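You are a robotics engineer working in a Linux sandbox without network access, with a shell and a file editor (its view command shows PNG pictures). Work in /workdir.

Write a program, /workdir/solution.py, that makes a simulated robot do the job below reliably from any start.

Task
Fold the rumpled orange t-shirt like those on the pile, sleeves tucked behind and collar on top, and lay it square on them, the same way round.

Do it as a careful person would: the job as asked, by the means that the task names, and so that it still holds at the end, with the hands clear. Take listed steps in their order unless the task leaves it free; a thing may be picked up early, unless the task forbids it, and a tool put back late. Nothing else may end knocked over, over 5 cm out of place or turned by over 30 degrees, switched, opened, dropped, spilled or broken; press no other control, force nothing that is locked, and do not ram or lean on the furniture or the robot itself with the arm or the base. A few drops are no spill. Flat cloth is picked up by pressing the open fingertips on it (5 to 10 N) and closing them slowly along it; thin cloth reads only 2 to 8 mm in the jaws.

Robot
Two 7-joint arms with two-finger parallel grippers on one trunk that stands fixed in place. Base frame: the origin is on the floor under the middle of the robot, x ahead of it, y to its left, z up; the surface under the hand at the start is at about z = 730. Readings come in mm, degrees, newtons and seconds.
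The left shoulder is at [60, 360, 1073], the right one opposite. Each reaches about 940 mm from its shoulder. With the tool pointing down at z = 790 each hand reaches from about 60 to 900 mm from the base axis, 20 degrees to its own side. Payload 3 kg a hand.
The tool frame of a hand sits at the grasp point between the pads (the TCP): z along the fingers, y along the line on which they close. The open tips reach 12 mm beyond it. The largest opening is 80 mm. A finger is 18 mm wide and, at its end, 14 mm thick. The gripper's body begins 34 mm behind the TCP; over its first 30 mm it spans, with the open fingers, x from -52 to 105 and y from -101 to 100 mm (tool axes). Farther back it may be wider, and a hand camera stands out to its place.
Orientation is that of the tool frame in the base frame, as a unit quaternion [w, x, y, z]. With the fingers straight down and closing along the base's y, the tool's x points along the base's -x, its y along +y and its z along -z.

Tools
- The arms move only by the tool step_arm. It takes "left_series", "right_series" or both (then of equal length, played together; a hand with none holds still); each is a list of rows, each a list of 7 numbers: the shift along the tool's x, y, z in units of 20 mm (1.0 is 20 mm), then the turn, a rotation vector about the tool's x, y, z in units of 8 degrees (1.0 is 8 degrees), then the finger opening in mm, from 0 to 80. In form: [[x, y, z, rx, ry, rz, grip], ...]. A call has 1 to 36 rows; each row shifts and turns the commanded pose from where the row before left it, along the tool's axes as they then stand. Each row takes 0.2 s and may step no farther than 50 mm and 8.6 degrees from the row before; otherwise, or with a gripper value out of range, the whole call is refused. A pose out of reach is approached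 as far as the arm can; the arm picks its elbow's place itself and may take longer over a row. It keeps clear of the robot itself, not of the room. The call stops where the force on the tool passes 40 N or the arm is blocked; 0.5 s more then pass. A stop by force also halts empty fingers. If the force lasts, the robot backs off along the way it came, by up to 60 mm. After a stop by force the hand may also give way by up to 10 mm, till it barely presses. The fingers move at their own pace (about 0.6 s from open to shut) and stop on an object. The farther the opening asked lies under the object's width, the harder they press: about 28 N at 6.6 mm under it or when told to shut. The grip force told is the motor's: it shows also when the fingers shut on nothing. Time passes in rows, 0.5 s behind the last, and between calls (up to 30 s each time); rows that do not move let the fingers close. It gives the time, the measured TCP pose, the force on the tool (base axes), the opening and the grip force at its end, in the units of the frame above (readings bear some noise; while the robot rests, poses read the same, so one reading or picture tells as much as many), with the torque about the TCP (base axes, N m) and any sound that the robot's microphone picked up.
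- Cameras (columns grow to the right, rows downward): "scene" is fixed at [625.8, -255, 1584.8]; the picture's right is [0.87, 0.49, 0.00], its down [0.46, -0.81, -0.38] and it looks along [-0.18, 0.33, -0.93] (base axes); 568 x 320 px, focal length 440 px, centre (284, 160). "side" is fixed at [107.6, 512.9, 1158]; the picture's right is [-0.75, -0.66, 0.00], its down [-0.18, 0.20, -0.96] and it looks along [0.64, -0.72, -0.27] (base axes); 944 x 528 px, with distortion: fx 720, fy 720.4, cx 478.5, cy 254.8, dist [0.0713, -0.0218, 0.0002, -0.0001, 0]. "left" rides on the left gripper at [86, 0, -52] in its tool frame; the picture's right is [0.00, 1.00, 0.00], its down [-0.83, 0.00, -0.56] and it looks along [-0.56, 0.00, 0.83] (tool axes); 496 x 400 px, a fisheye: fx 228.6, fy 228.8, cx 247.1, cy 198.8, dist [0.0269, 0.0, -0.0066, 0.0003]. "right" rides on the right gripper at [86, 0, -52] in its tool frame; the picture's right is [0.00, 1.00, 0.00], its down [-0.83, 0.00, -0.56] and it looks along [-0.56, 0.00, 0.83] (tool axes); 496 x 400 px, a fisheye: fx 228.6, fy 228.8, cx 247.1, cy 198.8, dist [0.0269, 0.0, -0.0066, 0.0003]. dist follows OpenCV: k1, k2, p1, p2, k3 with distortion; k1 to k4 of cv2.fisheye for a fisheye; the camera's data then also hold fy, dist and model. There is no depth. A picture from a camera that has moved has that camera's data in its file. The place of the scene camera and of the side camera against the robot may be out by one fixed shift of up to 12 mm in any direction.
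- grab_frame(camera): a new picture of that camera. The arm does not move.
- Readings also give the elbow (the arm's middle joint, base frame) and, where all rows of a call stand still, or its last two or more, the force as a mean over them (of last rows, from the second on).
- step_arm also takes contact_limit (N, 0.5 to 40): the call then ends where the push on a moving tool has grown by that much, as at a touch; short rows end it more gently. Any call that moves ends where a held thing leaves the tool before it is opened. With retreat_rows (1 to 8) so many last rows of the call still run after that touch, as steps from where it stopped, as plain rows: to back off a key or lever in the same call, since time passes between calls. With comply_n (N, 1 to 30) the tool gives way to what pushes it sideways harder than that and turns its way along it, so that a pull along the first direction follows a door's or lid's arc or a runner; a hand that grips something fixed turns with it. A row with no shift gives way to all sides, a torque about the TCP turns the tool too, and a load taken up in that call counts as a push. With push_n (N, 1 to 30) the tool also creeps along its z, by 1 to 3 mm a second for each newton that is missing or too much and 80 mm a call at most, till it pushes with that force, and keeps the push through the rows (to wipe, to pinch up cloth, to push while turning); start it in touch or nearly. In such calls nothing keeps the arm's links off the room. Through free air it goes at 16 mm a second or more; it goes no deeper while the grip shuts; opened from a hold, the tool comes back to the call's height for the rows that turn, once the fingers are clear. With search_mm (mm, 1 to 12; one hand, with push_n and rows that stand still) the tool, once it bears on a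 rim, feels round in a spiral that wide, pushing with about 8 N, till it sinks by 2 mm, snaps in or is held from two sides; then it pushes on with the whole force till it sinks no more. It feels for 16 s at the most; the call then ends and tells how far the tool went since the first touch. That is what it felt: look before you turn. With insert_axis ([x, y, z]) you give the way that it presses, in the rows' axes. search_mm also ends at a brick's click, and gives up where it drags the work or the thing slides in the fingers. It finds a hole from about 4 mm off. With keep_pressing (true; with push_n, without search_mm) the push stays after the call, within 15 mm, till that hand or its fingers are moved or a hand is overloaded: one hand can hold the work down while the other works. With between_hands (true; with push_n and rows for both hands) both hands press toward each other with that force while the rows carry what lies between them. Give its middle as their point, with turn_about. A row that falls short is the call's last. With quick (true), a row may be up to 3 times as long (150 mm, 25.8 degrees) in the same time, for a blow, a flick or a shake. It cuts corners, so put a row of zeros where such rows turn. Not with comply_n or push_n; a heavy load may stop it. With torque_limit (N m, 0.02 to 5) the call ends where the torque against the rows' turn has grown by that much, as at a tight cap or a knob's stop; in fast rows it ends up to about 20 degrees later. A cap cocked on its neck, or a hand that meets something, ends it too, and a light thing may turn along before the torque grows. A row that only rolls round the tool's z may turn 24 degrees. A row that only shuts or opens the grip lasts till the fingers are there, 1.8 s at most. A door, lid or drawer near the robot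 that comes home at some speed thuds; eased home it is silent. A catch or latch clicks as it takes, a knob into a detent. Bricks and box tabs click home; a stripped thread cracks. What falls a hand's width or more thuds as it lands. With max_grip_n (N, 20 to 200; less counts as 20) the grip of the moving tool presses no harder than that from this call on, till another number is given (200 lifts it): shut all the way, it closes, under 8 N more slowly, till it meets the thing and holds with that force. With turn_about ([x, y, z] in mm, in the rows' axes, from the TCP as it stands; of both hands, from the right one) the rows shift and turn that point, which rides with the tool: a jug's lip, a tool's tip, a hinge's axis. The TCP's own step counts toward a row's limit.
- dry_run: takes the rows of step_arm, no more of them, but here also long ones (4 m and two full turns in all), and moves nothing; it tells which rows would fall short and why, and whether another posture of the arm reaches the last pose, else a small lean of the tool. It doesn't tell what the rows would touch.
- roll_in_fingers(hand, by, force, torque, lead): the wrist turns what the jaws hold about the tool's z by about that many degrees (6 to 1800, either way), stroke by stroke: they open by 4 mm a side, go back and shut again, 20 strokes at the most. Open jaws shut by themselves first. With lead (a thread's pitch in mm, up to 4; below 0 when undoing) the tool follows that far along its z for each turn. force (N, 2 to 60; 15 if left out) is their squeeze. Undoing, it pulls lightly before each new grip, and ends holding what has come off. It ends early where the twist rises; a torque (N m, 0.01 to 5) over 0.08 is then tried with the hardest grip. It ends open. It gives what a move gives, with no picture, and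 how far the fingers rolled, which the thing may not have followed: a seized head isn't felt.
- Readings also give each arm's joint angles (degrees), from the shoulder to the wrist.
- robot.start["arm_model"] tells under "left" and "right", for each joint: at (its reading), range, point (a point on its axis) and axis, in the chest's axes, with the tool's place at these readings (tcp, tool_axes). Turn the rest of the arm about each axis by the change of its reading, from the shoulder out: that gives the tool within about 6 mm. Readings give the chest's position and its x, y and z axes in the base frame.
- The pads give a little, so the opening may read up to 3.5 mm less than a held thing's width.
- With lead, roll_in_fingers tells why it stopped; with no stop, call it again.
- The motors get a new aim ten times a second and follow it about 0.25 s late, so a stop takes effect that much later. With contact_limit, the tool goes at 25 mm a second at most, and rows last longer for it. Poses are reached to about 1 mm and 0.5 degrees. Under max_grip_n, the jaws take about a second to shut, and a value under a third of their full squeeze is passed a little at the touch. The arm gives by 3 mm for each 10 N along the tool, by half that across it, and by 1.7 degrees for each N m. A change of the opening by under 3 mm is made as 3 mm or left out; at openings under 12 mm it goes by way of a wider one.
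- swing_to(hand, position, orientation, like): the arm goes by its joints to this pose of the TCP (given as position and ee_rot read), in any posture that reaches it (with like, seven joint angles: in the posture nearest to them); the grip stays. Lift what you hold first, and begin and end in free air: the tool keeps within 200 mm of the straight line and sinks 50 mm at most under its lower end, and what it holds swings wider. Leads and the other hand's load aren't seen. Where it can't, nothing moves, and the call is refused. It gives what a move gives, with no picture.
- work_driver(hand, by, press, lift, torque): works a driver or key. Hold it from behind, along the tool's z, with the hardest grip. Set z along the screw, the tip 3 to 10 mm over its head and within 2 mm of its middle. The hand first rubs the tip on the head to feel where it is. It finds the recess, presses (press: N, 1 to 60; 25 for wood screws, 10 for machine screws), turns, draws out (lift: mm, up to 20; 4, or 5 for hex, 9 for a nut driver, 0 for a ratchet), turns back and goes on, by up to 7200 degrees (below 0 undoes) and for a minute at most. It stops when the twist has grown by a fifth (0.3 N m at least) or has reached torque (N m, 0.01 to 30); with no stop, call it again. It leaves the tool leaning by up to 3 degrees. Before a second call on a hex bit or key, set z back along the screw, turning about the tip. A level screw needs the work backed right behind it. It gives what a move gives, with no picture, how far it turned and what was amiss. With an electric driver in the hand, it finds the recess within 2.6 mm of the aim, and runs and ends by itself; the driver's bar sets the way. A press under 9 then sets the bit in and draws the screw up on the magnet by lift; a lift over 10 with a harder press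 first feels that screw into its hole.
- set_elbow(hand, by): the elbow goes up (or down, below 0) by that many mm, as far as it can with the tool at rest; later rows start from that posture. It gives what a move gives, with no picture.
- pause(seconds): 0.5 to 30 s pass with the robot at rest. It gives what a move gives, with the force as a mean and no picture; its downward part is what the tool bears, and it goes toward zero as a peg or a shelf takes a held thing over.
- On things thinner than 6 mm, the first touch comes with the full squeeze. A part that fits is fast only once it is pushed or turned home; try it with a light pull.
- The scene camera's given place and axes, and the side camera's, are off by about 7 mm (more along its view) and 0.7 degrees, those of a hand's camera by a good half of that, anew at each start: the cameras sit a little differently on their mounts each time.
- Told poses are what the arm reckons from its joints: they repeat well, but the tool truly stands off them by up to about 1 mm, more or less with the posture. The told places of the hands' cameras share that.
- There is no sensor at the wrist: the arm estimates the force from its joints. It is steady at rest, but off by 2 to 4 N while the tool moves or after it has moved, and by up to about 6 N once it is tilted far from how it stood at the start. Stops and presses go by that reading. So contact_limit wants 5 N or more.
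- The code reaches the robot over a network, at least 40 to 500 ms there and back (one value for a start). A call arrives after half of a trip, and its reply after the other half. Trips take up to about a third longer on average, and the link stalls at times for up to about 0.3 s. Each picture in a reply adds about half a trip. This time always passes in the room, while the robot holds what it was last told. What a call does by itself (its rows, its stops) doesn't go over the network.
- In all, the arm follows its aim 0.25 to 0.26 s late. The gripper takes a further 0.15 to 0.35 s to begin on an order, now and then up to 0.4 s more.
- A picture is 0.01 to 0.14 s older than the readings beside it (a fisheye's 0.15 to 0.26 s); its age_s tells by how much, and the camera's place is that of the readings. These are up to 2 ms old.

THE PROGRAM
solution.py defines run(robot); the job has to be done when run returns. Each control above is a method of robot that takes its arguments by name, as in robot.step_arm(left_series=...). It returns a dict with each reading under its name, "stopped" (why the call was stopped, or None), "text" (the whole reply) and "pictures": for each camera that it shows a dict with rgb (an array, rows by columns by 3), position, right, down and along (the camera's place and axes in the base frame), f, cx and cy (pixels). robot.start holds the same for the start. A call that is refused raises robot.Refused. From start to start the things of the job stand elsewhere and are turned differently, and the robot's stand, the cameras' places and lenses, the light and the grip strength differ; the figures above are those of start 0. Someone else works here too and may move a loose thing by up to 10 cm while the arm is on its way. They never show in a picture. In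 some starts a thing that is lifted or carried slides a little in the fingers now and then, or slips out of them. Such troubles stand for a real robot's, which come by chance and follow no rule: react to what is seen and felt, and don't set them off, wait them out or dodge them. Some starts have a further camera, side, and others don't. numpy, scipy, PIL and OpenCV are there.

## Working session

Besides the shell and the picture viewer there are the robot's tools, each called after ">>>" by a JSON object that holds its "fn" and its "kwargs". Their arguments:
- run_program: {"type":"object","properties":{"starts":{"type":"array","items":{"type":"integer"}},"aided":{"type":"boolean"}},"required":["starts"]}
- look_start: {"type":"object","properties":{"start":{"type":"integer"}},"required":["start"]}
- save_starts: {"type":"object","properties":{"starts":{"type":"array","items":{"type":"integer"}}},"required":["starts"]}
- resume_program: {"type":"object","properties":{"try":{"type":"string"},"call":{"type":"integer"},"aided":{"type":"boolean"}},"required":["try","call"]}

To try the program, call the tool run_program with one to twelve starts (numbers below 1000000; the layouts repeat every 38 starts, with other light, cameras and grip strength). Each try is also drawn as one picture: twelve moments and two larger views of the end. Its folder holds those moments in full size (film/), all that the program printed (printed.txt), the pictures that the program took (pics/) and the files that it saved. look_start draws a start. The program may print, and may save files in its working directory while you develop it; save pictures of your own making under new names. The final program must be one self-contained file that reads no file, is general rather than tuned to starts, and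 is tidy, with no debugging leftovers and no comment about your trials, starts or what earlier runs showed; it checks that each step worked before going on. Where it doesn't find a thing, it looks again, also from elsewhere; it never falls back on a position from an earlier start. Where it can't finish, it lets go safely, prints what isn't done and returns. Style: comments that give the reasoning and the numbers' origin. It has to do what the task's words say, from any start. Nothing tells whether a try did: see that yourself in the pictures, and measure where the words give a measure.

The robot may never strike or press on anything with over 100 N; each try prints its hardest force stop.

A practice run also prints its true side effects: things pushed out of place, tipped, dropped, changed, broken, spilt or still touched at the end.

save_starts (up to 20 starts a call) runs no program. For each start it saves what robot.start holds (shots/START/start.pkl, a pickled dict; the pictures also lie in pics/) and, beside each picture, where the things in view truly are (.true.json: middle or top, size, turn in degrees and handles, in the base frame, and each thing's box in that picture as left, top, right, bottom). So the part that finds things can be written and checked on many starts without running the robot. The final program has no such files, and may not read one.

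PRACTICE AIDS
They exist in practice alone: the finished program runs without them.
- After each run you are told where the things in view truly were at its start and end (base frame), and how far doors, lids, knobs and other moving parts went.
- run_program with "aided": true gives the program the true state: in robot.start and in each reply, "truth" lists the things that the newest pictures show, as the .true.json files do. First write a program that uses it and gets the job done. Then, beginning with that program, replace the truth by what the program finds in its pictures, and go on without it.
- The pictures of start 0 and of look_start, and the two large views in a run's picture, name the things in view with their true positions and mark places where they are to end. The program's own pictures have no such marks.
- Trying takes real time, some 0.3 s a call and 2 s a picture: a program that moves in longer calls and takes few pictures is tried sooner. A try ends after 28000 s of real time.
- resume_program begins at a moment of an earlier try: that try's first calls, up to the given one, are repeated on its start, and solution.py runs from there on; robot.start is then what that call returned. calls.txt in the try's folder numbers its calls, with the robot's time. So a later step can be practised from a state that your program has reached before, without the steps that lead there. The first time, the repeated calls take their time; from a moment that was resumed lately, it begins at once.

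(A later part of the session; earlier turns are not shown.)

```bash
cd /workdir; cat src/a_motion.py src/z_dev.py; cat dev/build.sh
```

```text
import contextlib
import itertools
import re

import cv2
import numpy as np
from scipy.spatial import cKDTree
from scipy.spatial.transform import Rotation, Slerp

TABLE = 730.0
HANDS = ("left", "right")
OUT = {"left": 1.0, "right": -1.0}      # sign of y on a hand's own side
SHOULDER = {h: np.array([60.0, 360.0 * OUT[h], 1073.0]) for h in HANDS}
DOWN = np.diag([-1.0, 1.0, -1.0])       # fingers down, closing along y
TIP = 12.0                              # the fingertips reach this far past the TCP


class Trouble(Exception):
    """A step did not come out as planned; the table has to be looked at anew."""


def other(hand):
    return "right" if hand == "left" else "left"


def unit(v):
    v = np.asarray(v, float)
    return v / max(np.linalg.norm(v), 1e-9)


def heading(v):
    return float(np.degrees(np.arctan2(v[1], v[0])))


def way(degrees):
    return np.array([np.cos(np.radians(degrees)), np.sin(np.radians(degrees))])


def wrap(degrees, middle=0.0, period=360.0):
    return (degrees - middle + period / 2) % period - period / 2 + middle


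# ---------------------------------------------------------------- moving

def spare_reach(hand, position, finger_axis):
    """How much farther (mm) the wrist could go. From the arm model: the wrist centre lies
    207 mm behind the TCP and 88 mm off the tool's axis, and at most 719 mm from the shoulder."""
    to_shoulder = SHOULDER[hand] - (position - 207.0 * finger_axis)
    along = np.sum(to_shoulder * finger_axis, -1)
    across = np.sqrt(np.maximum(np.sum(to_shoulder ** 2, -1) - along ** 2, 0.0))
    return 719.0 - np.hypot(along, across - 88.0)


def attitude(yaw, pitch, roll):
    """Tool axes. At yaw 0 the hand's camera is on the robot's side and looks ahead;
    a positive pitch swings the fingers ahead, a positive roll to the hand's left."""
    angles = np.stack([yaw, -np.asarray(pitch), roll], -1)
    return Rotation.from_euler("ZYX", angles, degrees=True).as_matrix() @ DOWN


def ease_of_reach(hand, position, finger_axis):
    """Zero where the wrist is neither stretched out nor folded up, else the mm that are missing.
    The elbow's range lets the wrist come no nearer to the shoulder than 212 mm."""
    spare = spare_reach(hand, position, finger_axis)
    return np.minimum(spare - 8.0, 0.0) + np.minimum(719.0 - spare - 228.0, 0.0)


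def leaned(hand, poses):
    """Tool axes for rows of poses, leaning to or from the shoulder as far as reach demands."""
    axes = attitude(poses[:, 3], poses[:, 4], poses[:, 5])
    out = poses[:, :3] - SHOULDER[hand]
    hinge = np.stack([out[:, 1], -out[:, 0], 0 * out[:, 0]], -1)
    hinge /= np.linalg.norm(hinge, axis=1, keepdims=True)
    z = axes[:, :, 2]
    hinge[spare_reach(hand, poses[:, :3], z) > 250] *= -1
    leans = np.radians(np.arange(0.0, 70.0, 0.5))[:, None, None]
    tried = (z * np.cos(leans) + np.cross(hinge, z) * np.sin(leans)
             + hinge * np.sum(hinge * z, -1, keepdims=True) * (1 - np.cos(leans)))
    best = np.argmax(ease_of_reach(hand, poses[:, :3], tried), 0)
    return Rotation.from_rotvec(hinge * leans[best, 0]).as_matrix() @ axes


def between(frames, places):
    """Poses at fractional places in a list of them; the fingers take each opening at once."""
    poses = np.stack([np.interp(places, np.arange(len(frames)), c) for c in frames.T], 1)
    poses[:, 6] = frames[np.ceil(places - 1e-6).astype(int), 6]
    return poses


def level_pitch(hand, position, yaw, wanted=0.0):
    """The pitch nearest to the wanted one that brings a spot in reach with both fingertips level,
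    and the mm of reach still missing. Beyond 22 degrees the hand's camera would touch the table."""
    pitches = np.array(sorted(np.arange(-35.0, 22.5), key=lambda p: abs(p - wanted)))
    ease = ease_of_reach(hand, np.asarray(position), attitude(yaw + 0 * pitches, pitches, 0 * pitches)[:, :, 2])
    return pitches[np.argmax(ease)], -ease.max()


def stance(hand, spot, yaw, surface=TABLE):
    """Place, yaw and pitch for a pinch. Leaning sideways lifts one fingertip off the cloth, so far
    out the hand rather turns a little. 20 mm of missing reach make a lean of about 7 degrees."""
    tried = []
    for turn in (0, 15, -15, 30, -30, 45, -45, 60, -60):
        pitch, missing = level_pitch(hand, [*spot, surface + TIP], yaw + turn)
        tried.append((max(missing, 20.0), abs(turn), yaw + turn, pitch))
    _, _, yaw, pitch = min(tried)
    return dict(xy=np.asarray(spot), yaw=yaw, pitch=pitch, roll=0)


class Arms:
    """Both arms, steered by poses [x, y, z, yaw, pitch, roll, opening] in the base frame."""

    def __init__(self, robot):
        self.robot = robot
        self.now = robot.start
        self.script = None              # while a list, moves are noted in it and not made
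        self.aim = {}
        for h in HANDS:
            self.aim[h] = np.full(7, 0.0 if self.now[h + "_grasp_force"] > 10 else min(self.opening(h), 80.0))
            self._take_measured(h)

    def at(self, hand):
        return np.array(self.now[hand + "_position"], float)

    def axes(self, hand):
        w, x, y, z = self.now[hand + "_ee_rot"]
        return Rotation.from_quat([x, y, z, w]).as_matrix()

    def opening(self, hand):
        return float(self.now[hand + "_grip_width"])

    def holds(self, hand):
        """Shut on nothing the jaws read 0, on this cloth 2 to 8 mm."""
        return self.aim[hand][6] == 0 and self.opening(hand) > 1.2

    def picture(self, hand):
        return self.robot.grab_frame(camera=hand)["pictures"][hand]

    def _take_measured(self, hand):
        yaw, pitch, roll = Rotation.from_matrix(self.axes(hand) @ DOWN).as_euler("ZYX", degrees=True)
        self.aim[hand][:6] = [*self.at(hand), wrap(yaw, -60 * OUT[hand]), -pitch, roll]

    def _keyframes(self, hand, steps, count):
        """Each step is a dict that changes the pose, or some of xy, x, y, z, yaw, pitch, roll and grip."""
        slots = {"pose": slice(0, 7), "xy": slice(0, 2), "x": 0, "y": 1, "z": 2, "yaw": 3, "pitch": 4, "roll": 5, "grip": 6}
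        frames = [self.aim[hand].copy()]
        for step in list(steps) + [{}] * (count - len(steps)):
            frames.append(frames[-1].copy())
            for name, value in step.items():
                frames[-1][slots[name]] = value
        return np.array(frames)

    def move(self, steps, pace=45.0, ease=0, wait=0, **options):
        """Take the hands through their lists of steps, in time with each other. pace is in mm a
        row; ease spreads the start and the stop over that many rows, so that hanging cloth
        swings less; wait adds rows at rest."""
        count = max(len(s) for s in steps.values())
        frames = {h: self._keyframes(h, steps.get(h, []), count) for h in HANDS}
        if self.script is not None:
            self.script += [{h: frames[h][k + 1] for h in HANDS} for k in range(count)]
            self.aim = {h: frames[h][-1].copy() for h in HANDS}
            return
        grid = np.linspace(0, count, 60 * count + 1)
        dense, axes, cost = {}, {}, np.zeros(len(grid) - 1)
        for h in steps:
            dense[h] = between(frames[h], grid)
            axes[h] = Rotation.from_matrix(leaned(h, dense[h]))
            shift = np.linalg.norm(np.diff(dense[h][:, :3], axis=0), axis=1)
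            turn = np.degrees((axes[h][:-1].inv() * axes[h][1:]).magnitude())
            cost = np.maximum(cost, np.maximum(shift / pace, turn / 7.5))   # a row turns 8.6 at most
        done = np.concatenate([[0.0], np.cumsum(cost + 1e-6)])
        rows = max(int(np.ceil(done[-1] + ease - 0.01)), 1)
        k = np.arange(rows) + 0.5
        speed = np.minimum(1.0, np.minimum(k, rows - k) / ease) if ease else np.ones(rows)
        place = np.interp(np.cumsum(speed) / speed.sum() * done[-1], done, np.arange(len(grid)))
        place = np.concatenate([place, place[-1:].repeat(wait)])
        paths = {h: (between(frames[h], place / 60), Slerp(np.arange(len(grid)), axes[h])(place).as_matrix()) for h in steps}
        for first in range(0, len(place), 36):
            self._play({h: (p[first:first + 36], r[first:first + 36]) for h, (p, r) in paths.items()}, options)

    def rows(self, steps, **options):
        """Play the steps as they are, one to a row, and go on from the height where they end."""
        if self.script is not None:
            return self.move({h: steps[h][-1:] for h in steps})
        poses = {h: self._keyframes(h, steps[h], len(steps[h]))[1:] for h in steps}
        self._play({h: (p, leaned(h, p)) for h, p in poses.items()}, options)
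        for h in steps:
            self.aim[h][2] = self.at(h)[2]

    def _series(self, paths, longest=(49.5, 8.5)):
        """Rows, each in the tool's axes as the row before leaves them."""
        series = {}
        for h, (poses, axes) in paths.items():
            position, frame, rows = self.at(h), self.axes(h), []
            for pose, wanted in zip(poses, axes):
                shift = frame.T @ (pose[:3] - position)
                turn = np.degrees(Rotation.from_matrix(frame.T @ wanted).as_rotvec())
                shift *= min(1.0, longest[0] / max(np.linalg.norm(shift), 1e-9))
                turn *= min(1.0, longest[1] / max(np.linalg.norm(turn), 1e-9))
                rows.append([*(shift / 20).tolist(), *(turn / 8).tolist(), float(pose[6])])
                position = position + frame @ shift
                frame = frame @ Rotation.from_rotvec(turn, degrees=True).as_matrix()
            series[h + "_series"] = rows
        return series

    def _play(self, paths, options):
        self.now = self.robot.step_arm(**self._series(paths), **options)
        short = False
        for h, (poses, _) in paths.items():
            self.aim[h] = poses[-1].copy()
            if np.linalg.norm(self.at(h) - poses[-1, :3]) > 12 or self.now["stopped"]:
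                short = True
                self._take_measured(h)
        if short:
            raise Trouble("a move fell short: %s" % (self.now["stopped"] or "out of reach"))

    def swing(self, hand, pose, elbow):
        """Go by the joints to a pose in free air, with the elbow from upright (0) to turned out (1).
        Turned out, it keeps the forearms apart, and the wrist from lining up with the forearm."""
        inward = -OUT[hand] * heading(pose[:2] - SHOULDER[hand][:2])
        like = [inward - 60 * elbow, 55 * elbow, 75 * elbow, 125, -60 * elbow, 55, inward + OUT[hand] * pose[3] + 20 * elbow]
        x, y, z, w = Rotation.from_matrix(leaned(hand, pose[None])[0]).as_quat().tolist()
        try:
            self.now = self.robot.swing_to(hand=hand, position=pose[:3].tolist(), orientation=[w, x, y, z],
                                           like=[float(a) for a in like])
        except self.robot.Refused as refusal:
            log('swing refused', refusal)
            return False
        self.aim[hand][:6] = pose[:6]
        if np.linalg.norm(self.at(hand) - pose[:3]) > 12 or self.now["stopped"]:
            self._take_measured(hand)
        return True

    def travel(self, goals, clear=TABLE + 200.0, upright=True):
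        """Take empty hands up and over to poses in free air. An arm that has wound itself up goes
        by its joints instead, and so does one whose elbow has strayed from upright."""
        poses = {h: self._keyframes(h, [goals[h]], 1)[-1] for h in goals}
        try:
            self.move({h: [dict(z=max(self.aim[h][2], clear)), goals[h]] for h in goals})
        except Trouble:
            if "force" in str(self.now["stopped"]):
                raise
        for h in goals:
            if np.linalg.norm(self.at(h) - poses[h][:3]) > 12 or (upright and abs(self.now[h + "_joint angles"][2]) > 35):
                self.swing(h, poses[h], 0.0)
        if any(np.linalg.norm(self.at(h) - poses[h][:3]) > 12 for h in goals):
            self.move({h: [goals[h]] for h in goals})

    def perform(self, act, hands=HANDS, elbow=0.0):
        """Carry out the moves of act, whose first pose is in free air. An arm cannot change its
        posture while it holds cloth, so a dry run first picks elbows that get through all of them."""
        aim, self.script = {h: self.aim[h].copy() for h in HANDS}, []
        try:
            act()
        finally:
            script, self.script, self.aim = self.script, None, aim
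        frames = {h: np.array([s[h] for s in script]) for h in hands}
        self.travel({h: dict(pose=frames[h][0]) for h in hands}, upright=not elbow)
        places = np.linspace(0, len(script) - 1, 36 // (len(script) - 1) * (len(script) - 1) + 1)[1:]
        paths = {h: (between(frames[h], places), leaned(h, between(frames[h], places))) for h in hands}
        posture, got = dict.fromkeys(hands, 0.0), {}

        def adopt(elbows):
            for h, e in zip(hands, elbows):
                if posture[h] != e and self.swing(h, frames[h][0], e):
                    posture[h] = e

        for elbows in sorted(itertools.product((0.0, 0.5, 1.0), repeat=len(hands)), key=lambda e: np.abs(np.subtract(e, elbow)).sum()):
            adopt(elbows)
            text = self.robot.dry_run(**self._series(paths, (np.inf, np.inf)))["text"]
            got[elbows] = min([int(row) for row in re.findall(r"row (\d+):", text)], default=np.inf)
            if got[elbows] == np.inf:
                break
        adopt(max(got, key=got.get))
        log('PERFORM', act.__qualname__.split('.')[1], len(places), got)
        act()

# DEV
import time as _time, pickle as _pickle, os as _os, traceback as _tb
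_STARTS={'[592.8, 198.4, 1058.6]': 0, '[514.4, 235.2, 1042.1]': 1, '[429.2, 320.9, 1070.9]': 2, '[593.8, 146.2, 1058.7]': 3, '[605.8, 155.3, 1085.8]': 4, '[603.1, 122.6, 1071.9]': 5, '[407.8, -46.7, 1083.3]': 6, '[640.3, 276.7, 1090.0]': 7, '[603.7, 276.4, 1009.8]': 8, '[515.4, 243.8, 1014.1]': 9, '[536.8, 280.1, 995.9]': 10, '[529.8, 281.0, 1090.2]': 11, '[408.7, 37.9, 1090.3]': 12, '[482.7, 48.1, 1039.8]': 13, '[657.0, 116.0, 1085.8]': 14, '[587.3, 182.0, 1079.2]': 15, '[520.4, 96.4, 1094.5]': 16, '[580.0, 249.8, 1060.4]': 17, '[407.6, 47.4, 1056.2]': 18, '[648.6, 177.1, 1030.0]': 19, '[652.1, 178.7, 1081.7]': 20, '[520.4, 294.4, 1069.3]': 21, '[491.5, 219.6, 1036.4]': 22, '[545.7, 90.3, 1001.1]': 23, '[577.3, 173.0, 1096.2]': 24, '[547.9, 265.8, 1085.6]': 25, '[544.4, 225.6, 1058.1]': 26, '[664.5, 197.8, 1021.5]': 27, '[489.9, 257.4, 1068.9]': 28, '[679.6, 126.8, 1073.0]': 29, '[630.8, 204.4, 997.8]': 30, '[561.2, 165.0, 1013.3]': 31, '[551.9, 116.9, 1090.2]': 32, '[607.6, 211.7, 1002.3]': 33, '[606.2, 228.7, 993.7]': 34, '[616.6, 222.6, 1092.1]': 35, '[656.9, 184.3, 1058.1]': 36, '[577.7, 278.0, 1048.0]': 37}
_S={'attempt':0,'n':0,'shots':0,'robot':None}
_ORDER=[0,6,11,14,32,25,22,30,33,5,12,19]
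def ATTEMPTS(): return 2
def V(n,every=1):
    k=_ORDER.index(_S['n']) if _S['n'] in _ORDER else _S['n']
    return k//every%n
def log(*a):
    with open('log.txt','a') as f: print(*a,file=f)
def _r(v): return np.round(np.array(v,float)).astype(int).tolist()
class _Log:
    def __init__(s,robot):
        s.r=robot; s.start=robot.start; s.Refused=robot.Refused; s.t0=_time.time(); s.n=0; s.last=None
    def __getattr__(s,name):
        def call(**k):
            rep=getattr(s.r,name)(**k); s.n+=1
            if name=='dry_run':
                log(f'#{s.n} dry',rep['text'].split(chr(10))[0][:200] if 'other arm' in rep['text'] else rep['text'][:300].replace(chr(10),' ')); return rep
            if name=='grab_frame':
                tr=[t for t in rep.get('truth') or [] if t['name']=='orange t-shirt']
                txt=' '.join(f"{a}={np.array(t[a]).tolist()}".replace('.0','').replace(' ','') for t in tr for a in t if a not in('name','box','centre'))
                txt+=' '+' '.join(f"P{_r(t['centre'][:2])}{round(t['yaw']+90)}".replace(' ','') for t in rep.get('truth') or [] if 'folded' in t['name'])
                if txt!=s.last: log(f"#{s.n} pic {k['camera']}",txt)
                s.last=txt
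                return rep
            n=len(k.get('left_series') or k.get('right_series') or [])
            extra=[l for l in rep['text'].split('\n') if 'reach' in l or 'sound' in l or 'heard' in l]
            log(f"#{s.n} [{_time.time()-s.t0:.0f}s t={rep['t']}] {name[:4]} {n}",{a:b for a,b in k.items() if a in('hand','push_n','contact_limit')} or '',
              *[f"| {h[0]} {_r(rep[h+'_position'])} F{_r(rep[h+'_wrist_force'])} w{rep[h+'_grip_width']} q{_r(rep[h+'_joint angles'])}".replace(', ',',') for h in HANDS if h+'_series' in k or k.get('hand')==h],rep['stopped'] or '',*extra)
            return rep
        return call
def dbg(tag,plan,points=(),polys=(),masks=()):
    _S['shots']+=1
    im=np.clip(plan.colour*200,0,255).astype(np.uint8)[:,:,::-1].copy()
    px=lambda p:np.round((np.asarray(p,float)[...,:2][...,::-1]-[PLAN_Y[0],PLAN_X[0]])/CELL).astype(np.int32)
    for m in masks: cv2.drawContours(im,cv2.findContours(m.astype(np.uint8),cv2.RETR_LIST,cv2.CHAIN_APPROX_NONE)[0],-1,(255,0,255),1)
    for p in polys: cv2.polylines(im,[px(p)],True,(0,160,0),1)
    for p in points: cv2.circle(im,tuple(px(p).tolist()),3,(255,0,0),-1)
    cv2.imwrite(f"d{_S['shots']:02d}_{tag}.png",im[::-1,::-1])
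    _pickle.dump(plan.cameras,open(f"d{_S['shots']:02d}_{tag}.pkl",'wb'))
def snap(tag):
    _S['shots']+=1; r=_S['robot']
    for cam in ('side','scene'):
        if cam in _S['cams'] and (cam=='side' or tag=='carry'):
            cv2.imwrite(f"s{_S['shots']:02d}_{tag}_{cam}.jpg",r.grab_frame(camera=cam)['pictures'][cam]['rgb'][:,:,::-1])
_run=run
def run(robot):
    _S['n']=_STARTS.get(str(robot.start['left_position']),100+int(robot.start['left_position'][0]*10)); _S['robot']=_Log(robot); _S['cams']=list(robot.start['pictures']) or ['side','scene']
    log('start',_S['n'],_os.getcwd())
    try: _run(_S['robot'])
    except Exception as e:
        log(_tb.format_exc()); print('EXC',repr(e)[:100])
cd /workdir; cat src/a_motion.py src/b_vision.py src/b2_shape.py src/b3_finding.py src/c_job.py src/z_dev.py $1 > solution.py; python3 -c "import runpy; runpy.run_path('solution.py'); print('ok')"; python3 -m pyflakes solution.py 2>/dev/null | head
```

```bash
cd /workdir; sed -n 262,305p src/c_job.py; cat src/b3_finding.py
```

```text
        stances["right"]["roll"] = 3 * np.sign(along @ way(stances["right"]["yaw"] + 90))

        def act():
            self.pinch({h: dict(stances[h], grip=g) for h, g in zip(HANDS, (36, 44))}, least=(1.2, 3.15))
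            self.hang_and_lay(np.linalg.norm(line["left"] - line["right"]) + 4, top)

        self.arms.perform(act)

    # ------------------------------------------------------------ folding

    def fold_near_side(self):
        """Turn the shirt over till it lies smooth and face down, its near side folded onto its back."""
        for turns in range(5):
            shirt = OpenShirt(*self.look(self.yc, 4, 'lie'))
            if turns and shirt.half_folded:
                return shirt
            if turns and shirt.length < 465:
                break
            line = shirt.line(121, 127)
            self.turn_over(line, shirt.local(line["left"])[0])
        raise Trouble("the shirt does not come to lie smooth")

    def fold_far_side(self, shirt):
        """Take the far sleeve and hem corner, and mirror them in a line alongside the near fold."""
        arms, T, edge = self.arms, TABLE, shirt.fold
        kind = ('W', 'Z1', 'Z2', 'X', 'H', 'Y')[(V(6) + 3 * _S['attempt']) % 6]
        log('variant far', kind)
        inside, up, sleeve_used, spin = dict(W=(10, 0, 62, 0), Z1=(20, 0, 55, -90), Z2=(14, 8, 45, -130), X=(20, 0, 80, 0), H=(16, 0, 60, 0), Y=(16, 0, 52, 75))[kind]
        spots = {"left": shirt.sleeve - inside * shirt.out + (3 - up) * shirt.along, "right": shirt.corner - 18 * (shirt.along + shirt.out)}
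        yaws = {"left": edge.angle + 90, "right": edge.angle + 180}
        steps = {}
        for h, lift, width, used, turn in (("left", 80, WIDTH + 6, sleeve_used, spin), ("right", 40, WIDTH - 11, 36, 0)):
            along, across = edge.local(spots[h])
            end = 2 * width - across + used
            steps[h] = [dict(xy=edge.place(along, across + k * (end - across)), z=T + z, pitch=0, yaw=yaws[h] + j * turn)
                        for k, z, j in ((0.12, 15 + 0.6 * lift, 0), (0.5, 15 + lift, 0.3), (0.88, 22 + 0.5 * lift, 0.9), (1, 25, 1))]
            log('far', h, round(along), round(across), round(end))
            if h == "left":
                level, landing = along, end
                if kind == 'H':
                    steps[h][1].update(pitch=30, z=T + 100)
                    steps[h][2].update(pitch=40, z=T + 85)
                    steps[h][3].update(pitch=40, z=T + 72, xy=edge.place(along, end + 8))



# ---------------------------------------------------------------- finding things

PILE_TOP = TABLE + 41.0                 # two folded shirts
PILE_SIZE = np.array([244.0, 215.0])    # from fold to collar, and across
WIDTH = 214.0                           # between the side folds; they spread a little under the upper half


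class Frame:
    """Axes of something that lies on the table: along its length, and across to the left of that."""

    def __init__(self, origin, angle):
        self.origin, self.angle = np.asarray(origin, float), float(angle)
        self.along, self.across = way(angle), way(angle + 90)

    def place(self, along, across):
        return self.origin + along * self.along + across * self.across

    def local(self, points):
        return (np.asarray(points) - self.origin) @ turned(self.angle)

    def box(self, size=PILE_SIZE):
        return np.array([self.place(i * size[0] / 2, j * size[1] / 2) for i, j in ((1, 1), (1, -1), (-1, -1), (-1, 1))])

    def leftmost(self):
        return self.box()[:, 1].max()


def find_edge(cameras):
    """The x of the table's near edge: the last line at which the picture brightens over most of its
    width. Seen from above the table, what lies below hides 17 mm more behind that edge."""
    plan = Plan(cameras, TABLE)
    bare = plan.seen[:-6] & ~plan.orange[:-6] & ~plan.orange[6:]
    rises = np.mean(((plan.light[6:] > 1.07 * plan.light[:-6]) & bare)[:, abs(PLAN_Y) < 250], 1)
    rows = np.nonzero((rises > 0.55) & (PLAN_X[3:-3] < 600))[0]
    return PLAN_X[3 + rows[-1]] - 17 if len(rows) else None


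def find_pile(camera, spot=None):
    """The pile by its print, which lies 10 mm under its highest point.
    A shirt that lies open shows a print too, but has more cloth round it."""
    plan = Plan([camera], PILE_TOP - 10)
    piles = [Frame(middle, angle) for middle, angle, misfit in plan.prints() if misfit < 7]

    def crowded(pile):
        ring = filled(pile.box(PILE_SIZE + 110)) & ~filled(pile.box(PILE_SIZE + 50))
        return area(ring & plan.orange) / area(ring)

    piles = [p for p in piles if crowded(p) < 0.35 and (spot is None or np.linalg.norm(p.origin - spot) < 200)]
    return min(piles, key=crowded) if piles else None


def stack_mask(plan, spot):
    stacks = [m for m in plan.garments() if np.linalg.norm(points_of(m).mean(0) - spot) < 200]
    if not stacks:
        raise Trouble("the pile does not show")
    return max(stacks, key=area)


def edge_point(mask, inside, direction):
    """Where a ray from inside a mask leaves it for good."""
    points = inside + np.arange(0.0, 400.0)[:, None] * direction
    cells = np.round((points - [PLAN_X[0], PLAN_Y[0]]) / CELL).astype(int)
    cells = np.clip(cells, 0, np.array(mask.shape) - 1)
    hits = np.nonzero(mask[cells[:, 0], cells[:, 1]])[0]
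    if not len(hits):
        raise Trouble("no cloth where it should lie")
    return points[hits[-1]]


def side_line(mask, frame, sign, stations):
    """How far out the cloth reaches on one side of a frame, at each station along it."""
    across = way(frame.angle + 90)
    return np.array([frame.local(edge_point(mask, frame.place(s, 0), sign * across))[1] for s in stations])


class OpenShirt(Lie):
    """The shirt lying open, collar to the left. Its near side is folded over on top, as the hands
    left it; the far side is the one that is pinched next."""

    def __init__(self, plan, mask):
        super().__init__(mask)
        if self.score < 360 or abs(wrap(self.angle + 90)) > 30:
            raise Trouble("the shirt does not lie open")
        self.face_up = area(opened(~grown(~mask, 10) & ~plan.orange, 3)) > 2500       # a fifth of the print
        self.along, self.out = way(self.angle), way(self.angle + 90)
        self.edge = outline(mask)
        down, self.aside = self.local(self.edge).T
        self.tip = np.argmin(np.where((self.aside > 15) & (self.aside < 105), down, np.inf))
        self.corner, near = (self.edge[np.argmax(self.edge @ (self.along + k * self.out))] for k in (0.8, -0.8))
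        self.sleeve = self.edge[np.argmax(self.aside)]
        # With nothing folded under, the hem's corner is square (it reads about 100 degrees) and
        # 502 mm from the collar's tip, and 270 to 320 mm of the hem show.
        wedge = 360 * area(mask & (np.hypot(PLAN_X[:, None] - self.corner[0], PLAN_Y - self.corner[1]) < 100)) / (np.pi * 100 ** 2)
        self.length, hem = np.linalg.norm(self.corner - [self.edge[self.tip], near], axis=1)
        self.smooth = self.length > 472 and 88 < wedge < 108 and hem > 245
        stations = np.arange(70.0, 421.0, 50.0)
        fold = np.array([self.aside[abs(down - s) < 5].min(initial=0) for s in stations])
        slope, offset = np.polyfit(stations, fold, 1)
        self.fold = Frame(self.place(0, offset), self.angle + np.degrees(slope))
        bow = abs(fold - offset - slope * stations).max()
        span = self.fold.local([self.edge[self.tip], self.sleeve, self.corner])[:, 1] - [NECK[1], SLEEVE_TIP[1], HALF_WIDTH]
        self.half_folded = self.smooth and not self.face_up and bow < 14 and np.all(abs(span - [104, 95, 90]) < [17, 50, 30])
        log('lie', round(self.score), round(self.angle), 'up', self.face_up, 'length', round(self.length), 'wedge', round(wedge), 'hem', round(hem), self.smooth,
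            'fold', fold.round().astype(int).tolist(), 'bow', round(bow), 'span', span.round(), self.half_folded)

    def line(self, out_top, out_hem):
        """Pinch places at the ends of a line down the far side, that far from the middle line at the
        shoulder and at the hem. They are measured off the collar's tip and the hem's corner, as
        pleats may lie between."""
        wanted = np.hypot(np.interp(out_top, HALF_CUT[2:6, 1], HALF_CUT[2:6, 0]) - NECK[0], out_top - NECK[1])
        miss = abs(np.linalg.norm(self.edge - self.edge[self.tip], axis=1) - wanted)
        top = self.edge[np.argmin(np.where(self.aside > self.aside[self.tip], miss, np.inf))]
        hem = edge_point(self.mask, self.corner - (HALF_WIDTH - 3 - out_hem) * self.out - 100 * self.along, self.along)
        return {"left": top + 16 * self.along, "right": hem - 16 * self.along}


class Folded(Frame):
    """The shirt with both sides folded in, which should be that long; the frame points from its middle
    to the collar, which lies to the left."""

    def __init__(self, plan, mask, length):
        super().__init__(points_of(mask).mean(0), 90)
        self.mask = mask
        self.length = np.ptp(self.local(points_of(mask))[:, 0])
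        stations = np.linspace(25 - self.length / 2, self.length / 2 - 65, 7)
        for _ in range(2):
            right, left = (side_line(mask, self, sign, stations) for sign in (-1, 1))
            slope, offset = np.polyfit(stations, (right + left) / 2, 1)
            super().__init__(self.place(0, offset), self.angle + np.degrees(slope))
        end, collar = np.percentile(self.local(points_of(mask))[:, 0], [1.0, 99.9]) - [3, 0]
        super().__init__(self.place((end + collar) / 2, 0), self.angle)
        self.length, self.widths = collar - end, left - right
        self.widest = abs(self.local(points_of(mask))[:, 1]).max()
        log('folded', self.origin.round(), round(self.angle, 1), 'length', round(self.length), 'widths', self.widths.round().astype(int).tolist(), 'widest', round(self.widest))
        if abs(self.length - length) > 22 or abs(self.widths - 212).max() > 24 or abs(self.angle - 90) > 15:
            raise Trouble("the fold came out crooked")

    def end(self, half):
        """The end that is away from the collar, between two hands that far from the middle line: its
        place along the frame, and how much farther out it lies at the hand on the frame's right."""
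        right, left = (self.local(edge_point(self.mask, self.place(0, t), -self.along))[0] for t in (-half, half))
        return (left + right) / 2, np.clip((left - right) / 2, -12, 12)


def stack_faults(camera, pile):
    """What keeps the shirt from lying neatly on the pile, seen from above."""
    along, across = pile.local(outline(stack_mask(Plan([camera], PILE_TOP + 12), pile.origin))).T
    prints = [(pile.local(middle), wrap(angle - pile.angle), misfit) for middle, angle, misfit in Plan([camera], PILE_TOP + 26).prints()]
    log('stack along', round(along.min()), round(along.max()), 'across', round(across.min()), round(across.max()), 'print', [(p.round().tolist(), round(a, 1), round(s, 1)) for p, a, s in prints])
    faults = []
    if max(abs(along).max() - PILE_SIZE[0] / 2, abs(across).max() - PILE_SIZE[1] / 2) > 25:
        faults.append("it reaches past the pile's edges")
    if not any(abs(offset).max() < 25 and abs(angle) < 12 for offset, angle, _ in prints):
        faults.append("its print is not where the pile's was")
    return faults
```

```bash
cd /workdir; cat src/b_vision.py src/b2_shape.py; cat dev/score.py dev/first.py dev/sheet.py dev/ed.py
```

```text
# ---------------------------------------------------------------- seeing

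CELL = 2.0                              # mm a pixel in the plan view, about what the cameras resolve
PLAN_X = np.arange(100.0, 1260.0, CELL)     # rows of the plan view
PLAN_Y = np.arange(-1000.0, 900.0, CELL)    # its columns
# The print's green, blue, red and purple dots (260 mm2 each), measured on the pile:
# mm from its middle toward the collar, and to the left.
DOTS = np.array([(-14.3, 3.6), (-29.1, -30.8), (-57.1, 52.9), (-83.9, 23.5)])


def project(camera, points):
    """Pixels of base-frame points in a hand's fisheye, and whether each is in free view."""
    ray = points - camera["position"]
    x, y, z = ray @ camera["right"], ray @ camera["down"], ray @ camera["along"]
    r = np.hypot(x, y) + 1e-9
    angle = np.arctan2(r, z)
    bent = angle * np.polyval([*camera["dist"][::-1], 1.0], angle ** 2)
    u = camera["cx"] + camera["f"] * bent * x / r
    v = camera["cy"] + camera["fy"] * bent * y / r
    height, width = camera["rgb"].shape[:2]
    inside = (angle < 1.02) & (u > 2) & (u < width - 3) & (v > 2) & (v < height - 3)
    # The fingertips begin 13 degrees below the camera's axis, the gripper's body at 36;
    # open fingers leave a window of 14 degrees to each side between them.
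    below, aside = np.arctan2(y, z), np.arctan2(abs(x), z)
    free = (below < np.radians(13)) | ((below < np.radians(35)) & (aside < np.radians(14)))
    return u, v, inside & free


def balanced(rgb):
    """Colours as shares of the grey table's, which takes out exposure and colour cast."""
    pixels = rgb.reshape(-1, 3)[::7].astype(np.float32) + 1
    grey = pixels[(np.ptp(pixels, axis=1) < 0.3 * pixels.max(1)) & (pixels.mean(1) > 60)]
    if len(grey) < 100:
        grey = pixels
    bright = grey.mean(1)
    table = np.median(grey[bright >= np.median(bright)], 0)
    return (rgb.astype(np.float32) + 3) / (table + 3)


class Plan:
    """The pictures of one moment, laid on a level plane at the given height."""

    def __init__(self, cameras, height, screen=None):
        """screen: the corners of a box, behind which nothing counts as seen."""
        self.cameras = cameras
        grid = np.stack(np.broadcast_arrays(PLAN_X[:, None], PLAN_Y[None], height), -1).astype(np.float32)
        total, weight = 0.0, 0.0
        for camera in cameras:
            u, v, free = project(camera, grid)
            if screen is not None:
                eye = np.asarray(camera["position"])
                shade = eye[:2] + (screen - eye)[:, :2] * ((height - eye[2]) / (screen[:, 2:] - eye[2]))
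                free &= ~filled(cv2.convexHull(shade.astype(np.float32))[:, 0])
            colour = cv2.remap(balanced(camera["rgb"]), u.astype(np.float32), v.astype(np.float32), cv2.INTER_LINEAR)
            # Steep views count most: raised cloth is displaced least in them.
            ray = grid - camera["position"]
            share = free * (ray[..., 2] ** 2 / np.sum(ray ** 2, -1)) ** 6
            total, weight = total + colour * share[..., None], weight + share
        self.seen = weight > 1e-7
        self.colour = np.where(self.seen[..., None], total / np.maximum(weight, 1e-7)[..., None], 1.0).astype(np.float32)
        smooth = cv2.GaussianBlur(self.colour, (0, 0), 0.8)
        self.light = smooth.mean(2)
        self.red = np.log(smooth[..., 0] / smooth[..., 1])
        self.yellow = np.log(smooth[..., 1] / smooth[..., 2])
        # Against the table, red and yellow read 0.5 and 0.55 on the cloth, 0.22 and 0.35 on
        # wicker, and 0.07 and 0.3 on the print's cream ground.
        self.orange = (self.red > 0.31) & (self.yellow > 0.12)
        self.cream = opened((self.red < 0.14) & (self.red > -0.03) & (self.yellow > 0.17) & (self.light > 0.6), 3)

    def garments(self):
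        """Filled masks of all orange things."""
        printed = grown(self.cream & grown(opened(self.orange, 5), 40), 10) & (self.yellow > 0.17)
        cloth = self.orange | printed
        cloth = opened(cv2.morphologyEx(cloth.astype(np.uint8), cv2.MORPH_CLOSE, disc(2)), 2)
        found = []
        for contour in cv2.findContours(cloth.astype(np.uint8), cv2.RETR_EXTERNAL, cv2.CHAIN_APPROX_NONE)[0]:
            mask = cv2.drawContours(np.zeros(cloth.shape, np.uint8), [contour], -1, 1, -1) > 0
            if area(mask & self.orange) > 2500:
                found.append(mask)
        return found

    def prints(self):
        """Each print that shows its four darkest dots: the middle and the heading (toward the collar)
        of the folded shirt that would bear it, and by how many mm the dots are out of their pattern."""
        red, yellow = self.red, self.yellow
        colours = [(red < -0.2) & (yellow > 0.2), (red < 0.1) & (yellow < -0.25), (red > 0.72) & (yellow < 0.36), (red > 0.25) & (yellow < -0.25)]
        spots = []
        for colour in colours:
            _, _, sizes, middles = cv2.connectedComponentsWithStats(colour.astype(np.uint8))
            dot = abs(sizes[:, cv2.CC_STAT_AREA] * CELL ** 2 - 260) < 200
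            spots.append([PLAN_X[0], PLAN_Y[0]] + CELL * middles[dot, ::-1])
        found = []
        for green in spots[0]:
            for dots in itertools.product(*(s[np.linalg.norm(s - green, axis=1) < 90] for s in spots[1:])):
                seen = np.array([green, *dots])
                spread = (DOTS - DOTS.mean(0)).T @ seen
                angle = heading([spread[0, 0] + spread[1, 1], spread[0, 1] - spread[1, 0]])
                middles = seen - DOTS @ turned(angle).T
                found.append((middles.mean(0), angle, np.linalg.norm(middles - middles.mean(0), axis=1).max()))
        return sorted((f for f in found if f[2] < 15), key=lambda f: f[2])


def disc(radius):
    n = 2 * int(round(radius / CELL)) + 1
    return cv2.getStructuringElement(cv2.MORPH_ELLIPSE, (n, n))


def opened(mask, radius):
    return cv2.morphologyEx(mask.astype(np.uint8), cv2.MORPH_OPEN, disc(radius)) > 0


def grown(mask, radius):
    return cv2.distanceTransform((~mask).astype(np.uint8), cv2.DIST_L2, 5) <= radius / CELL


def area(mask):
    return float(np.count_nonzero(mask)) * CELL ** 2


def points_of(mask):
    return np.stack([PLAN_X[rows], PLAN_Y[columns]], 1)


def outline(mask):
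    contours = cv2.findContours(mask.astype(np.uint8), cv2.RETR_EXTERNAL, cv2.CHAIN_APPROX_NONE)[0]
    pixels = max(contours, key=len)[:, 0]
    return np.stack([PLAN_X[pixels[:, 1]], PLAN_Y[pixels[:, 0]]], 1)


def filled(polygon):
    pixels = (np.asarray(polygon)[:, ::-1] - [PLAN_Y[0], PLAN_X[0]]) / CELL
    mask = np.zeros((len(PLAN_X), len(PLAN_Y)), np.uint8)
    return cv2.fillPoly(mask, [np.round(pixels * 8).astype(np.int32)], 1, shift=3) > 0


def tip_direction(mask, tip, radius=45.0):
    """The way that a tip of the outline points."""
    points = points_of(mask)
    return unit(tip - points[np.linalg.norm(points - tip, axis=1) < radius].mean(0))


# ---------------------------------------------------------------- the shirt's cut

# Measured on the shirt lying flat, in mm: (down from the collar, out from the middle line).
LENGTH, HALF_WIDTH = 488.0, 184.0
NECK, SHOULDER_SEAM, SLEEVE_TIP = (2.0, 57.0), (50.0, 150.0), (134.0, 267.0)
CUFF_END, ARMPIT = (217.0, 204.0), (204.0, 176.0)
HALF_CUT = np.array([(16.0, 0.0), (13.0, 35.0), NECK, (12.0, 68.0), SHOULDER_SEAM, (88.0, 215.0), SLEEVE_TIP,
                     CUFF_END, ARMPIT, (LENGTH, HALF_WIDTH), (LENGTH, 0.0)])
CUT = np.vstack([HALF_CUT, HALF_CUT[-2:0:-1] * [1, -1]])


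def resampled(polygon, step=5.0):
    """Evenly spaced points of a closed outline, with their outward normals."""
    x, y = np.asarray(polygon, float).T
    if np.sum(x * np.roll(y, -1) - y * np.roll(x, -1)) < 0:
        x, y = x[::-1], y[::-1]
    x, y = np.append(x, x[0]), np.append(y, y[0])
    run = np.concatenate([[0], np.cumsum(np.hypot(np.diff(x), np.diff(y)))])
    at = np.arange(0, run[-1], step)
    points = np.stack([np.interp(at, run, x), np.interp(at, run, y)], 1)
    along = np.roll(points, -2, 0) - np.roll(points, 2, 0)
    along /= np.linalg.norm(along, axis=1, keepdims=True) + 1e-9
    return points, along[:, ::-1] * [1, -1]


def turned(degrees):
    c, s = way(degrees)
    return np.array([[c, -s], [s, c]])


class Lie:
    """Where the cut lies best in an outline, of which only a part has to match."""

    def __init__(self, mask, cut=CUT, weights=None):
        self.mask = mask
        self.rim, self.normals = resampled(outline(mask))
        self.cut, self.cut_normals = resampled(cut)
        # Straight sides and hem match any fold line, so the shaped upper edge counts for more.
        self.weights = np.where(self.cut[:, 0] < CUFF_END[0] + 2, 1.0, 0.35)
        self.tree = cKDTree(self.rim)
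        found = [self._refined(*guess) for guess in self._voted()]
        self.score, self.angle, self.origin, self.matched = max(found, key=lambda f: f[0])

    def _voted(self):
        """Each pair of points with like normals votes for the shift that joins them."""
        peaks = []
        for angle in range(0, 360, 4):
            rotation = turned(angle)
            i, j = np.nonzero(self.cut_normals @ rotation.T @ self.normals.T > np.cos(np.radians(12)))
            shifts = self.rim[j] - self.cut[i] @ rotation.T
            cells = np.floor((shifts - shifts.min(0)) / 6).astype(int)
            votes = np.zeros(cells.max(0) + 1, np.float32)
            np.add.at(votes, tuple(cells.T), self.weights[i])
            votes = cv2.GaussianBlur(votes, (0, 0), 1.0)
            best = np.unravel_index(np.argmax(votes), votes.shape)
            peaks.append((votes[best], angle, shifts.min(0) + (np.array(best) + 0.5) * 6))
        return [p[1:] for p in sorted(peaks, key=lambda p: -p[0])[:14]]

    def _refined(self, angle, origin):
        for spread in (14, 12, 10, 8, 7, 6, 6, 6):
            arms, normals = self.cut @ turned(angle).T, self.cut_normals @ turned(angle).T
            distance, j = self.tree.query(arms + origin)
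            matched = np.exp(-(distance / spread) ** 2 / 2) * (np.sum(normals * self.normals[j], 1) > 0.85)
            share = (matched * self.weights)[:, None]
            rows = np.column_stack([normals, (arms[:, 0] * normals[:, 1] - arms[:, 1] * normals[:, 0]) / 200])
            error = np.sum((self.rim[j] - arms - origin) * normals, 1)
            step = np.linalg.solve(rows.T @ (rows * share) + 0.5 * np.eye(3), (rows * share).T @ error)
            origin, angle = origin + step[:2], angle + np.degrees(step[2] / 200)
        # Folds only take cloth inward, so what lies outside the cut speaks against a match.
        spilled = area(self.mask & ~grown(filled(self.cut @ turned(angle).T + origin), 12))
        return 5.0 * np.sum(share) - spilled / 150, wrap(angle), origin, matched

    def sleeve_tips(self):
        """The tips of those sleeves that lie spread in the outline."""
        tips = [np.multiply(SLEEVE_TIP, [1, side]) for side in (1, -1)]
        return [self.rim[self.tree.query(self.place(*tip))[1]] for tip in tips
                if self.score > 400 and self.matched[np.linalg.norm(self.cut - tip, axis=1) < 60].mean() > 0.6]

    def place(self, down, out):
        return self.origin + turned(self.angle) @ [down, out]

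    def local(self, points):
        return (np.asarray(points) - self.origin) @ turned(self.angle)
"true end state in the pile's frame, from the last logged picture"
import sys,glob,re,numpy as np
def way(a): return np.array([np.cos(np.radians(a)),np.sin(np.radians(a))])
for d in sorted(glob.glob(f'/workdir/runs/{sys.argv[1]}_start*'),key=lambda d:int(d.split('start')[1])):
    L=[l for l in open(d+'/log.txt') if ' pic ' in l and 'corners' in l and ' P[' in l]
    if not L: continue
    l=L[-1]; g=lambda k:np.array(eval(re.search(r'\b'+k+r'=(\S+)',l).group(1)),float)
    P=re.findall(r'P(\[[-\d,]+\])(-?\d+)',l)[0]; o=np.array(eval(P[0])); a=float(P[1])
    f=lambda p:np.column_stack([(np.atleast_2d(p)[:,:2]-o)@way(a),(np.atleast_2d(p)[:,:2]-o)@way(a+90),np.atleast_2d(p)[:,2]-771]).round().astype(int)
    c=f(g('corners')); c=c[np.argsort(np.arctan2(c[:,1],c[:,0]))]
    print(d.split('start')[1],'corners',str(c.tolist()).replace(' ',''),'top',g('top_z')-771,'hem',str(f(g('own_corners'))[:2].tolist()).replace(' ',''),'neck',f(g('neck'))[0],g('lies_open'))
"true state in the pile's frame at each 'stack' line (and before a brush)"
import sys,glob,re,numpy as np
def way(a): return np.array([np.cos(np.radians(a)),np.sin(np.radians(a))])
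def show(l,P):
    g=lambda k:np.array(eval(re.search(r'\b'+k+r'=(\S+)',l).group(1)),float)
    o=np.array(eval(P[0])); a=float(P[1])
    f=lambda p:np.column_stack([(np.atleast_2d(p)[:,:2]-o)@way(a),(np.atleast_2d(p)[:,:2]-o)@way(a+90),np.atleast_2d(p)[:,2]-771]).round().astype(int)
    c=f(g('corners')); c=c[np.argsort(np.arctan2(c[:,1],c[:,0]))]
    return ' '.join(map(str,['corners',str(c.tolist()).replace(' ',''),'top',int(g('top_z')-771),'hem',str(f(g('own_corners'))[:2].tolist()).replace(' ',''),'neck',str(f(g('neck'))[0].tolist()).replace(' ','')]))
for d in sorted(glob.glob(f'/workdir/runs/{sys.argv[1]}_start*'),key=lambda d:int(d.split('start')[1])):
    last=P=None; v=''; brush=False
    for l in open(d+'/log.txt'):
        if l.startswith('variant'): v+=' '+l[8:].strip().replace('carry ','').replace('far ','')
        if l.startswith('before brush'): brush=True
        if ' pic ' in l:
            if ' P[' in l: P=re.findall(r'P(\[[-\d,]+\])(-?\d+)',l)[0]
            if 'corners' in l:
                last=l
                if brush: print(d.split('start')[1],' pre',show(last,P)); brush=False
        if l.startswith('stack') and last: print(d.split('start')[1],show(last,P),v); v=''
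"sheet.py RUN starts(comma|all) glob [cols] [half-size mm] [scale]: crops of the plan pictures round the shirt, one row a start"
import sys,glob,os,re,cv2,numpy as np,pickle
sys.path.insert(0,'/workdir/dev')
from zoom import *
run=sys.argv[1]; starts=sorted(int(d.split('start')[1]) for d in glob.glob(f'/workdir/runs/{run}_start*')) if sys.argv[2]=='all' else list(map(int,sys.argv[2].split(',')))
pat=re.compile(sys.argv[3]); cols=int(sys.argv[4]); half=float(sys.argv[5]) if len(sys.argv)>5 else 310; sc=float(sys.argv[6]) if len(sys.argv)>6 else 0.55
N=int(2*half*sc); ims=[]
for n in starts:
    d=f'/workdir/runs/{run}_start{n}/'
    fs=sorted((f for f in os.listdir(d) if re.match(r'[ds]\d\d_',f) and not f.endswith('png') and pat.search(f)),key=lambda f:f[1:3])
    for f in fs:
        if f.endswith('pkl'):
            cams=pickle.load(open(d+f,'rb')); z=785 if 'end' in f or 'pile' in f else 737
            plan=Plan(cams,float(z)); g=plan.garments()
            if 'end' in f or 'pile' in f: m=max(g,key=lambda m:area(m&plan.cream))
            else: m=max(g,key=lambda m:points_of(m)[:,1].mean()+area(m)/1000)
            p=points_of(m); c=(p.min(0)+p.max(0))/2
            im=ortho(cams,c[0]-half,c[0]+half,c[1]-half,c[1]+half,z,sc,False)
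        else:
            im=cv2.imread(d+f); h,w=im.shape[:2]; k=N/min(w,int(h*1.3)); im=cv2.resize(im,None,fx=k,fy=k,interpolation=cv2.INTER_AREA); x=max(0,(im.shape[1]-N)//2); im=im[:,x:x+N]
        o=np.zeros((N,N,3),np.uint8); o[:min(N,im.shape[0]),:min(N,im.shape[1])]=im[:N,:N]
        cv2.putText(o,f'{n} {f[:-4]}',(4,14),0,0.5,(0,130,0),2); ims.append(o)
while len(ims)%cols: ims.append(ims[0]*0)
cv2.imwrite('/workdir/view/a.jpg',np.vstack([np.hstack(ims[i:i+cols]) for i in range(0,len(ims),cols)]),[1,88])
A,B,C,V_='/workdir/src/a_motion.py','/workdir/src/b3_finding.py','/workdir/src/c_job.py','/workdir/src/b_vision.py'
def sub(f,a,b):
    s=open(f).read(); assert s.count(a)==1,(f,a,s.count(a)); open(f,'w').write(s.replace(a,b))
def between(f,a,b,new):
    s=open(f).read(); i=s.index(a); j=s.index(b,i); open(f,'w').write(s[:i]+new+s[j:])
```

```bash
cd /workdir; python3 dev/sheet.py 027 0,6,5,14,19,30,32,25 'd\d\d_(packet|end)' 6 170 0.9; python3 dev/first.py 027 | cut -c1-230
```

```text
0 corners [[-131,-96,20],[89,-112,-1],[101,101,16],[-121,100,20]] top 39 hem [[60,112,5],[63,-71,5]] neck [112,-6,2]  W 48 free 205 skew -6 brush 0
5 corners [[-119,-107,27],[102,-88,1],[100,111,2],[-137,108,19]] top 36 hem [[67,109,-3],[77,-73,6]] neck [98,52,2]  X 40 free 209 skew -9 brush 0
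6  pre corners [[-130,-95,17],[79,-129,-6],[109,100,11],[-114,99,26]] top 34 hem [[70,67,7],[44,-84,5]] neck [115,-16,2]
6 corners [[-134,-95,11],[79,-129,-6],[109,100,11],[-116,100,24]] top 34 hem [[70,67,7],[44,-84,5]] neck [115,-16,2]  Z1 48 free 213 skew -7 brush 1
11  pre corners [[-96,-114,21],[113,-107,-5],[108,97,5],[-108,108,17]] top 43 hem [[55,100,3],[74,-71,4]] neck [124,17,-2]
11 corners [[-99,-114,17],[113,-107,-5],[108,97,5],[-110,108,25]] top 43 hem [[55,100,3],[74,-71,4]] neck [124,17,-2]  Z2 Y 48 free 193 skew 10 brush 1
11 corners [[-98,-115,17],[113,-109,-5],[108,97,5],[-111,107,25]] top 42 hem [[56,100,2],[74,-70,5]] neck [125,17,-3] 
12  pre corners [[-132,-106,26],[92,-123,1],[105,108,12],[-119,97,5]] top 36 hem [[69,94,12],[53,-88,2]] neck [116,-5,2]
12 corners [[-132,-106,25],[92,-123,1],[105,108,12],[-108,107,27]] top 36 hem [[69,94,12],[53,-88,2]] neck [116,-5,2]  H 40 free 210 skew -6 brush 1
14  pre corners [[-92,-111,19],[131,-74,10],[113,104,1],[-126,93,28]] top 38 hem [[69,73,14],[91,-70,6]] neck [112,45,2]
14 corners [[-91,-117,32],[131,-74,11],[113,104,1],[-132,93,21]] top 34 hem [[69,73,14],[91,-70,6]] neck [112,45,2]  X 48 free 193 skew 2 brush 1
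19 corners [[-93,-118,26],[125,-92,4],[124,93,-9],[-120,98,21]] top 37 hem [[75,74,7],[83,-107,1]] neck [124,33,-4]  Y 40 free 207 skew 8 brush 0
22  pre corners [[-123,-94,25],[77,-107,11],[103,98,12],[-116,105,17]] top 41 hem [[77,71,7],[63,-64,5]] neck [107,15,2]
22 corners [[-125,-94,23],[77,-107,11],[103,98,12],[-117,105,15]] top 41 hem [[77,71,7],[63,-64,5]] neck [107,15,2]  W 40 free 203 skew -7 brush 1
25  pre corners [[-96,-117,34],[108,-94,12],[75,120,-16],[-120,98,17]] top 43 hem [[73,112,3],[95,-58,11]] neck [100,16,2]
25 corners [[-114,-121,22],[108,-94,15],[76,120,-16],[-133,96,21]] top 36 hem [[73,112,3],[95,-58,12]] neck [100,16,2]  Y 48 free 188 skew -5 brush 1
30 corners [[-130,-62,20],[66,-110,22],[93,128,16],[-118,108,21]] top 46 hem [[79,113,-3],[72,-67,21]] neck [101,10,4]  Z1 40 free 203 skew -8 brush 0
32 corners [[-111,-105,22],[115,-99,5],[106,108,15],[-103,117,10]] top 38 hem [[97,83,2],[82,-106,-1]] neck [122,12,0]  H 48 free 194 skew -3 brush 0
33  pre corners [[-127,-99,24],[85,-117,6],[102,108,11],[-119,104,19]] top 41 hem [[70,80,5],[60,-56,3]] neck [111,1,2]
33 corners [[-127,-99,24],[85,-117,6],[102,108,11],[-120,105,18]] top 41 hem [[70,80,5],[60,-56,3]] neck [111,1,2]  Z2 40 free 208 skew -5 brush 1
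```

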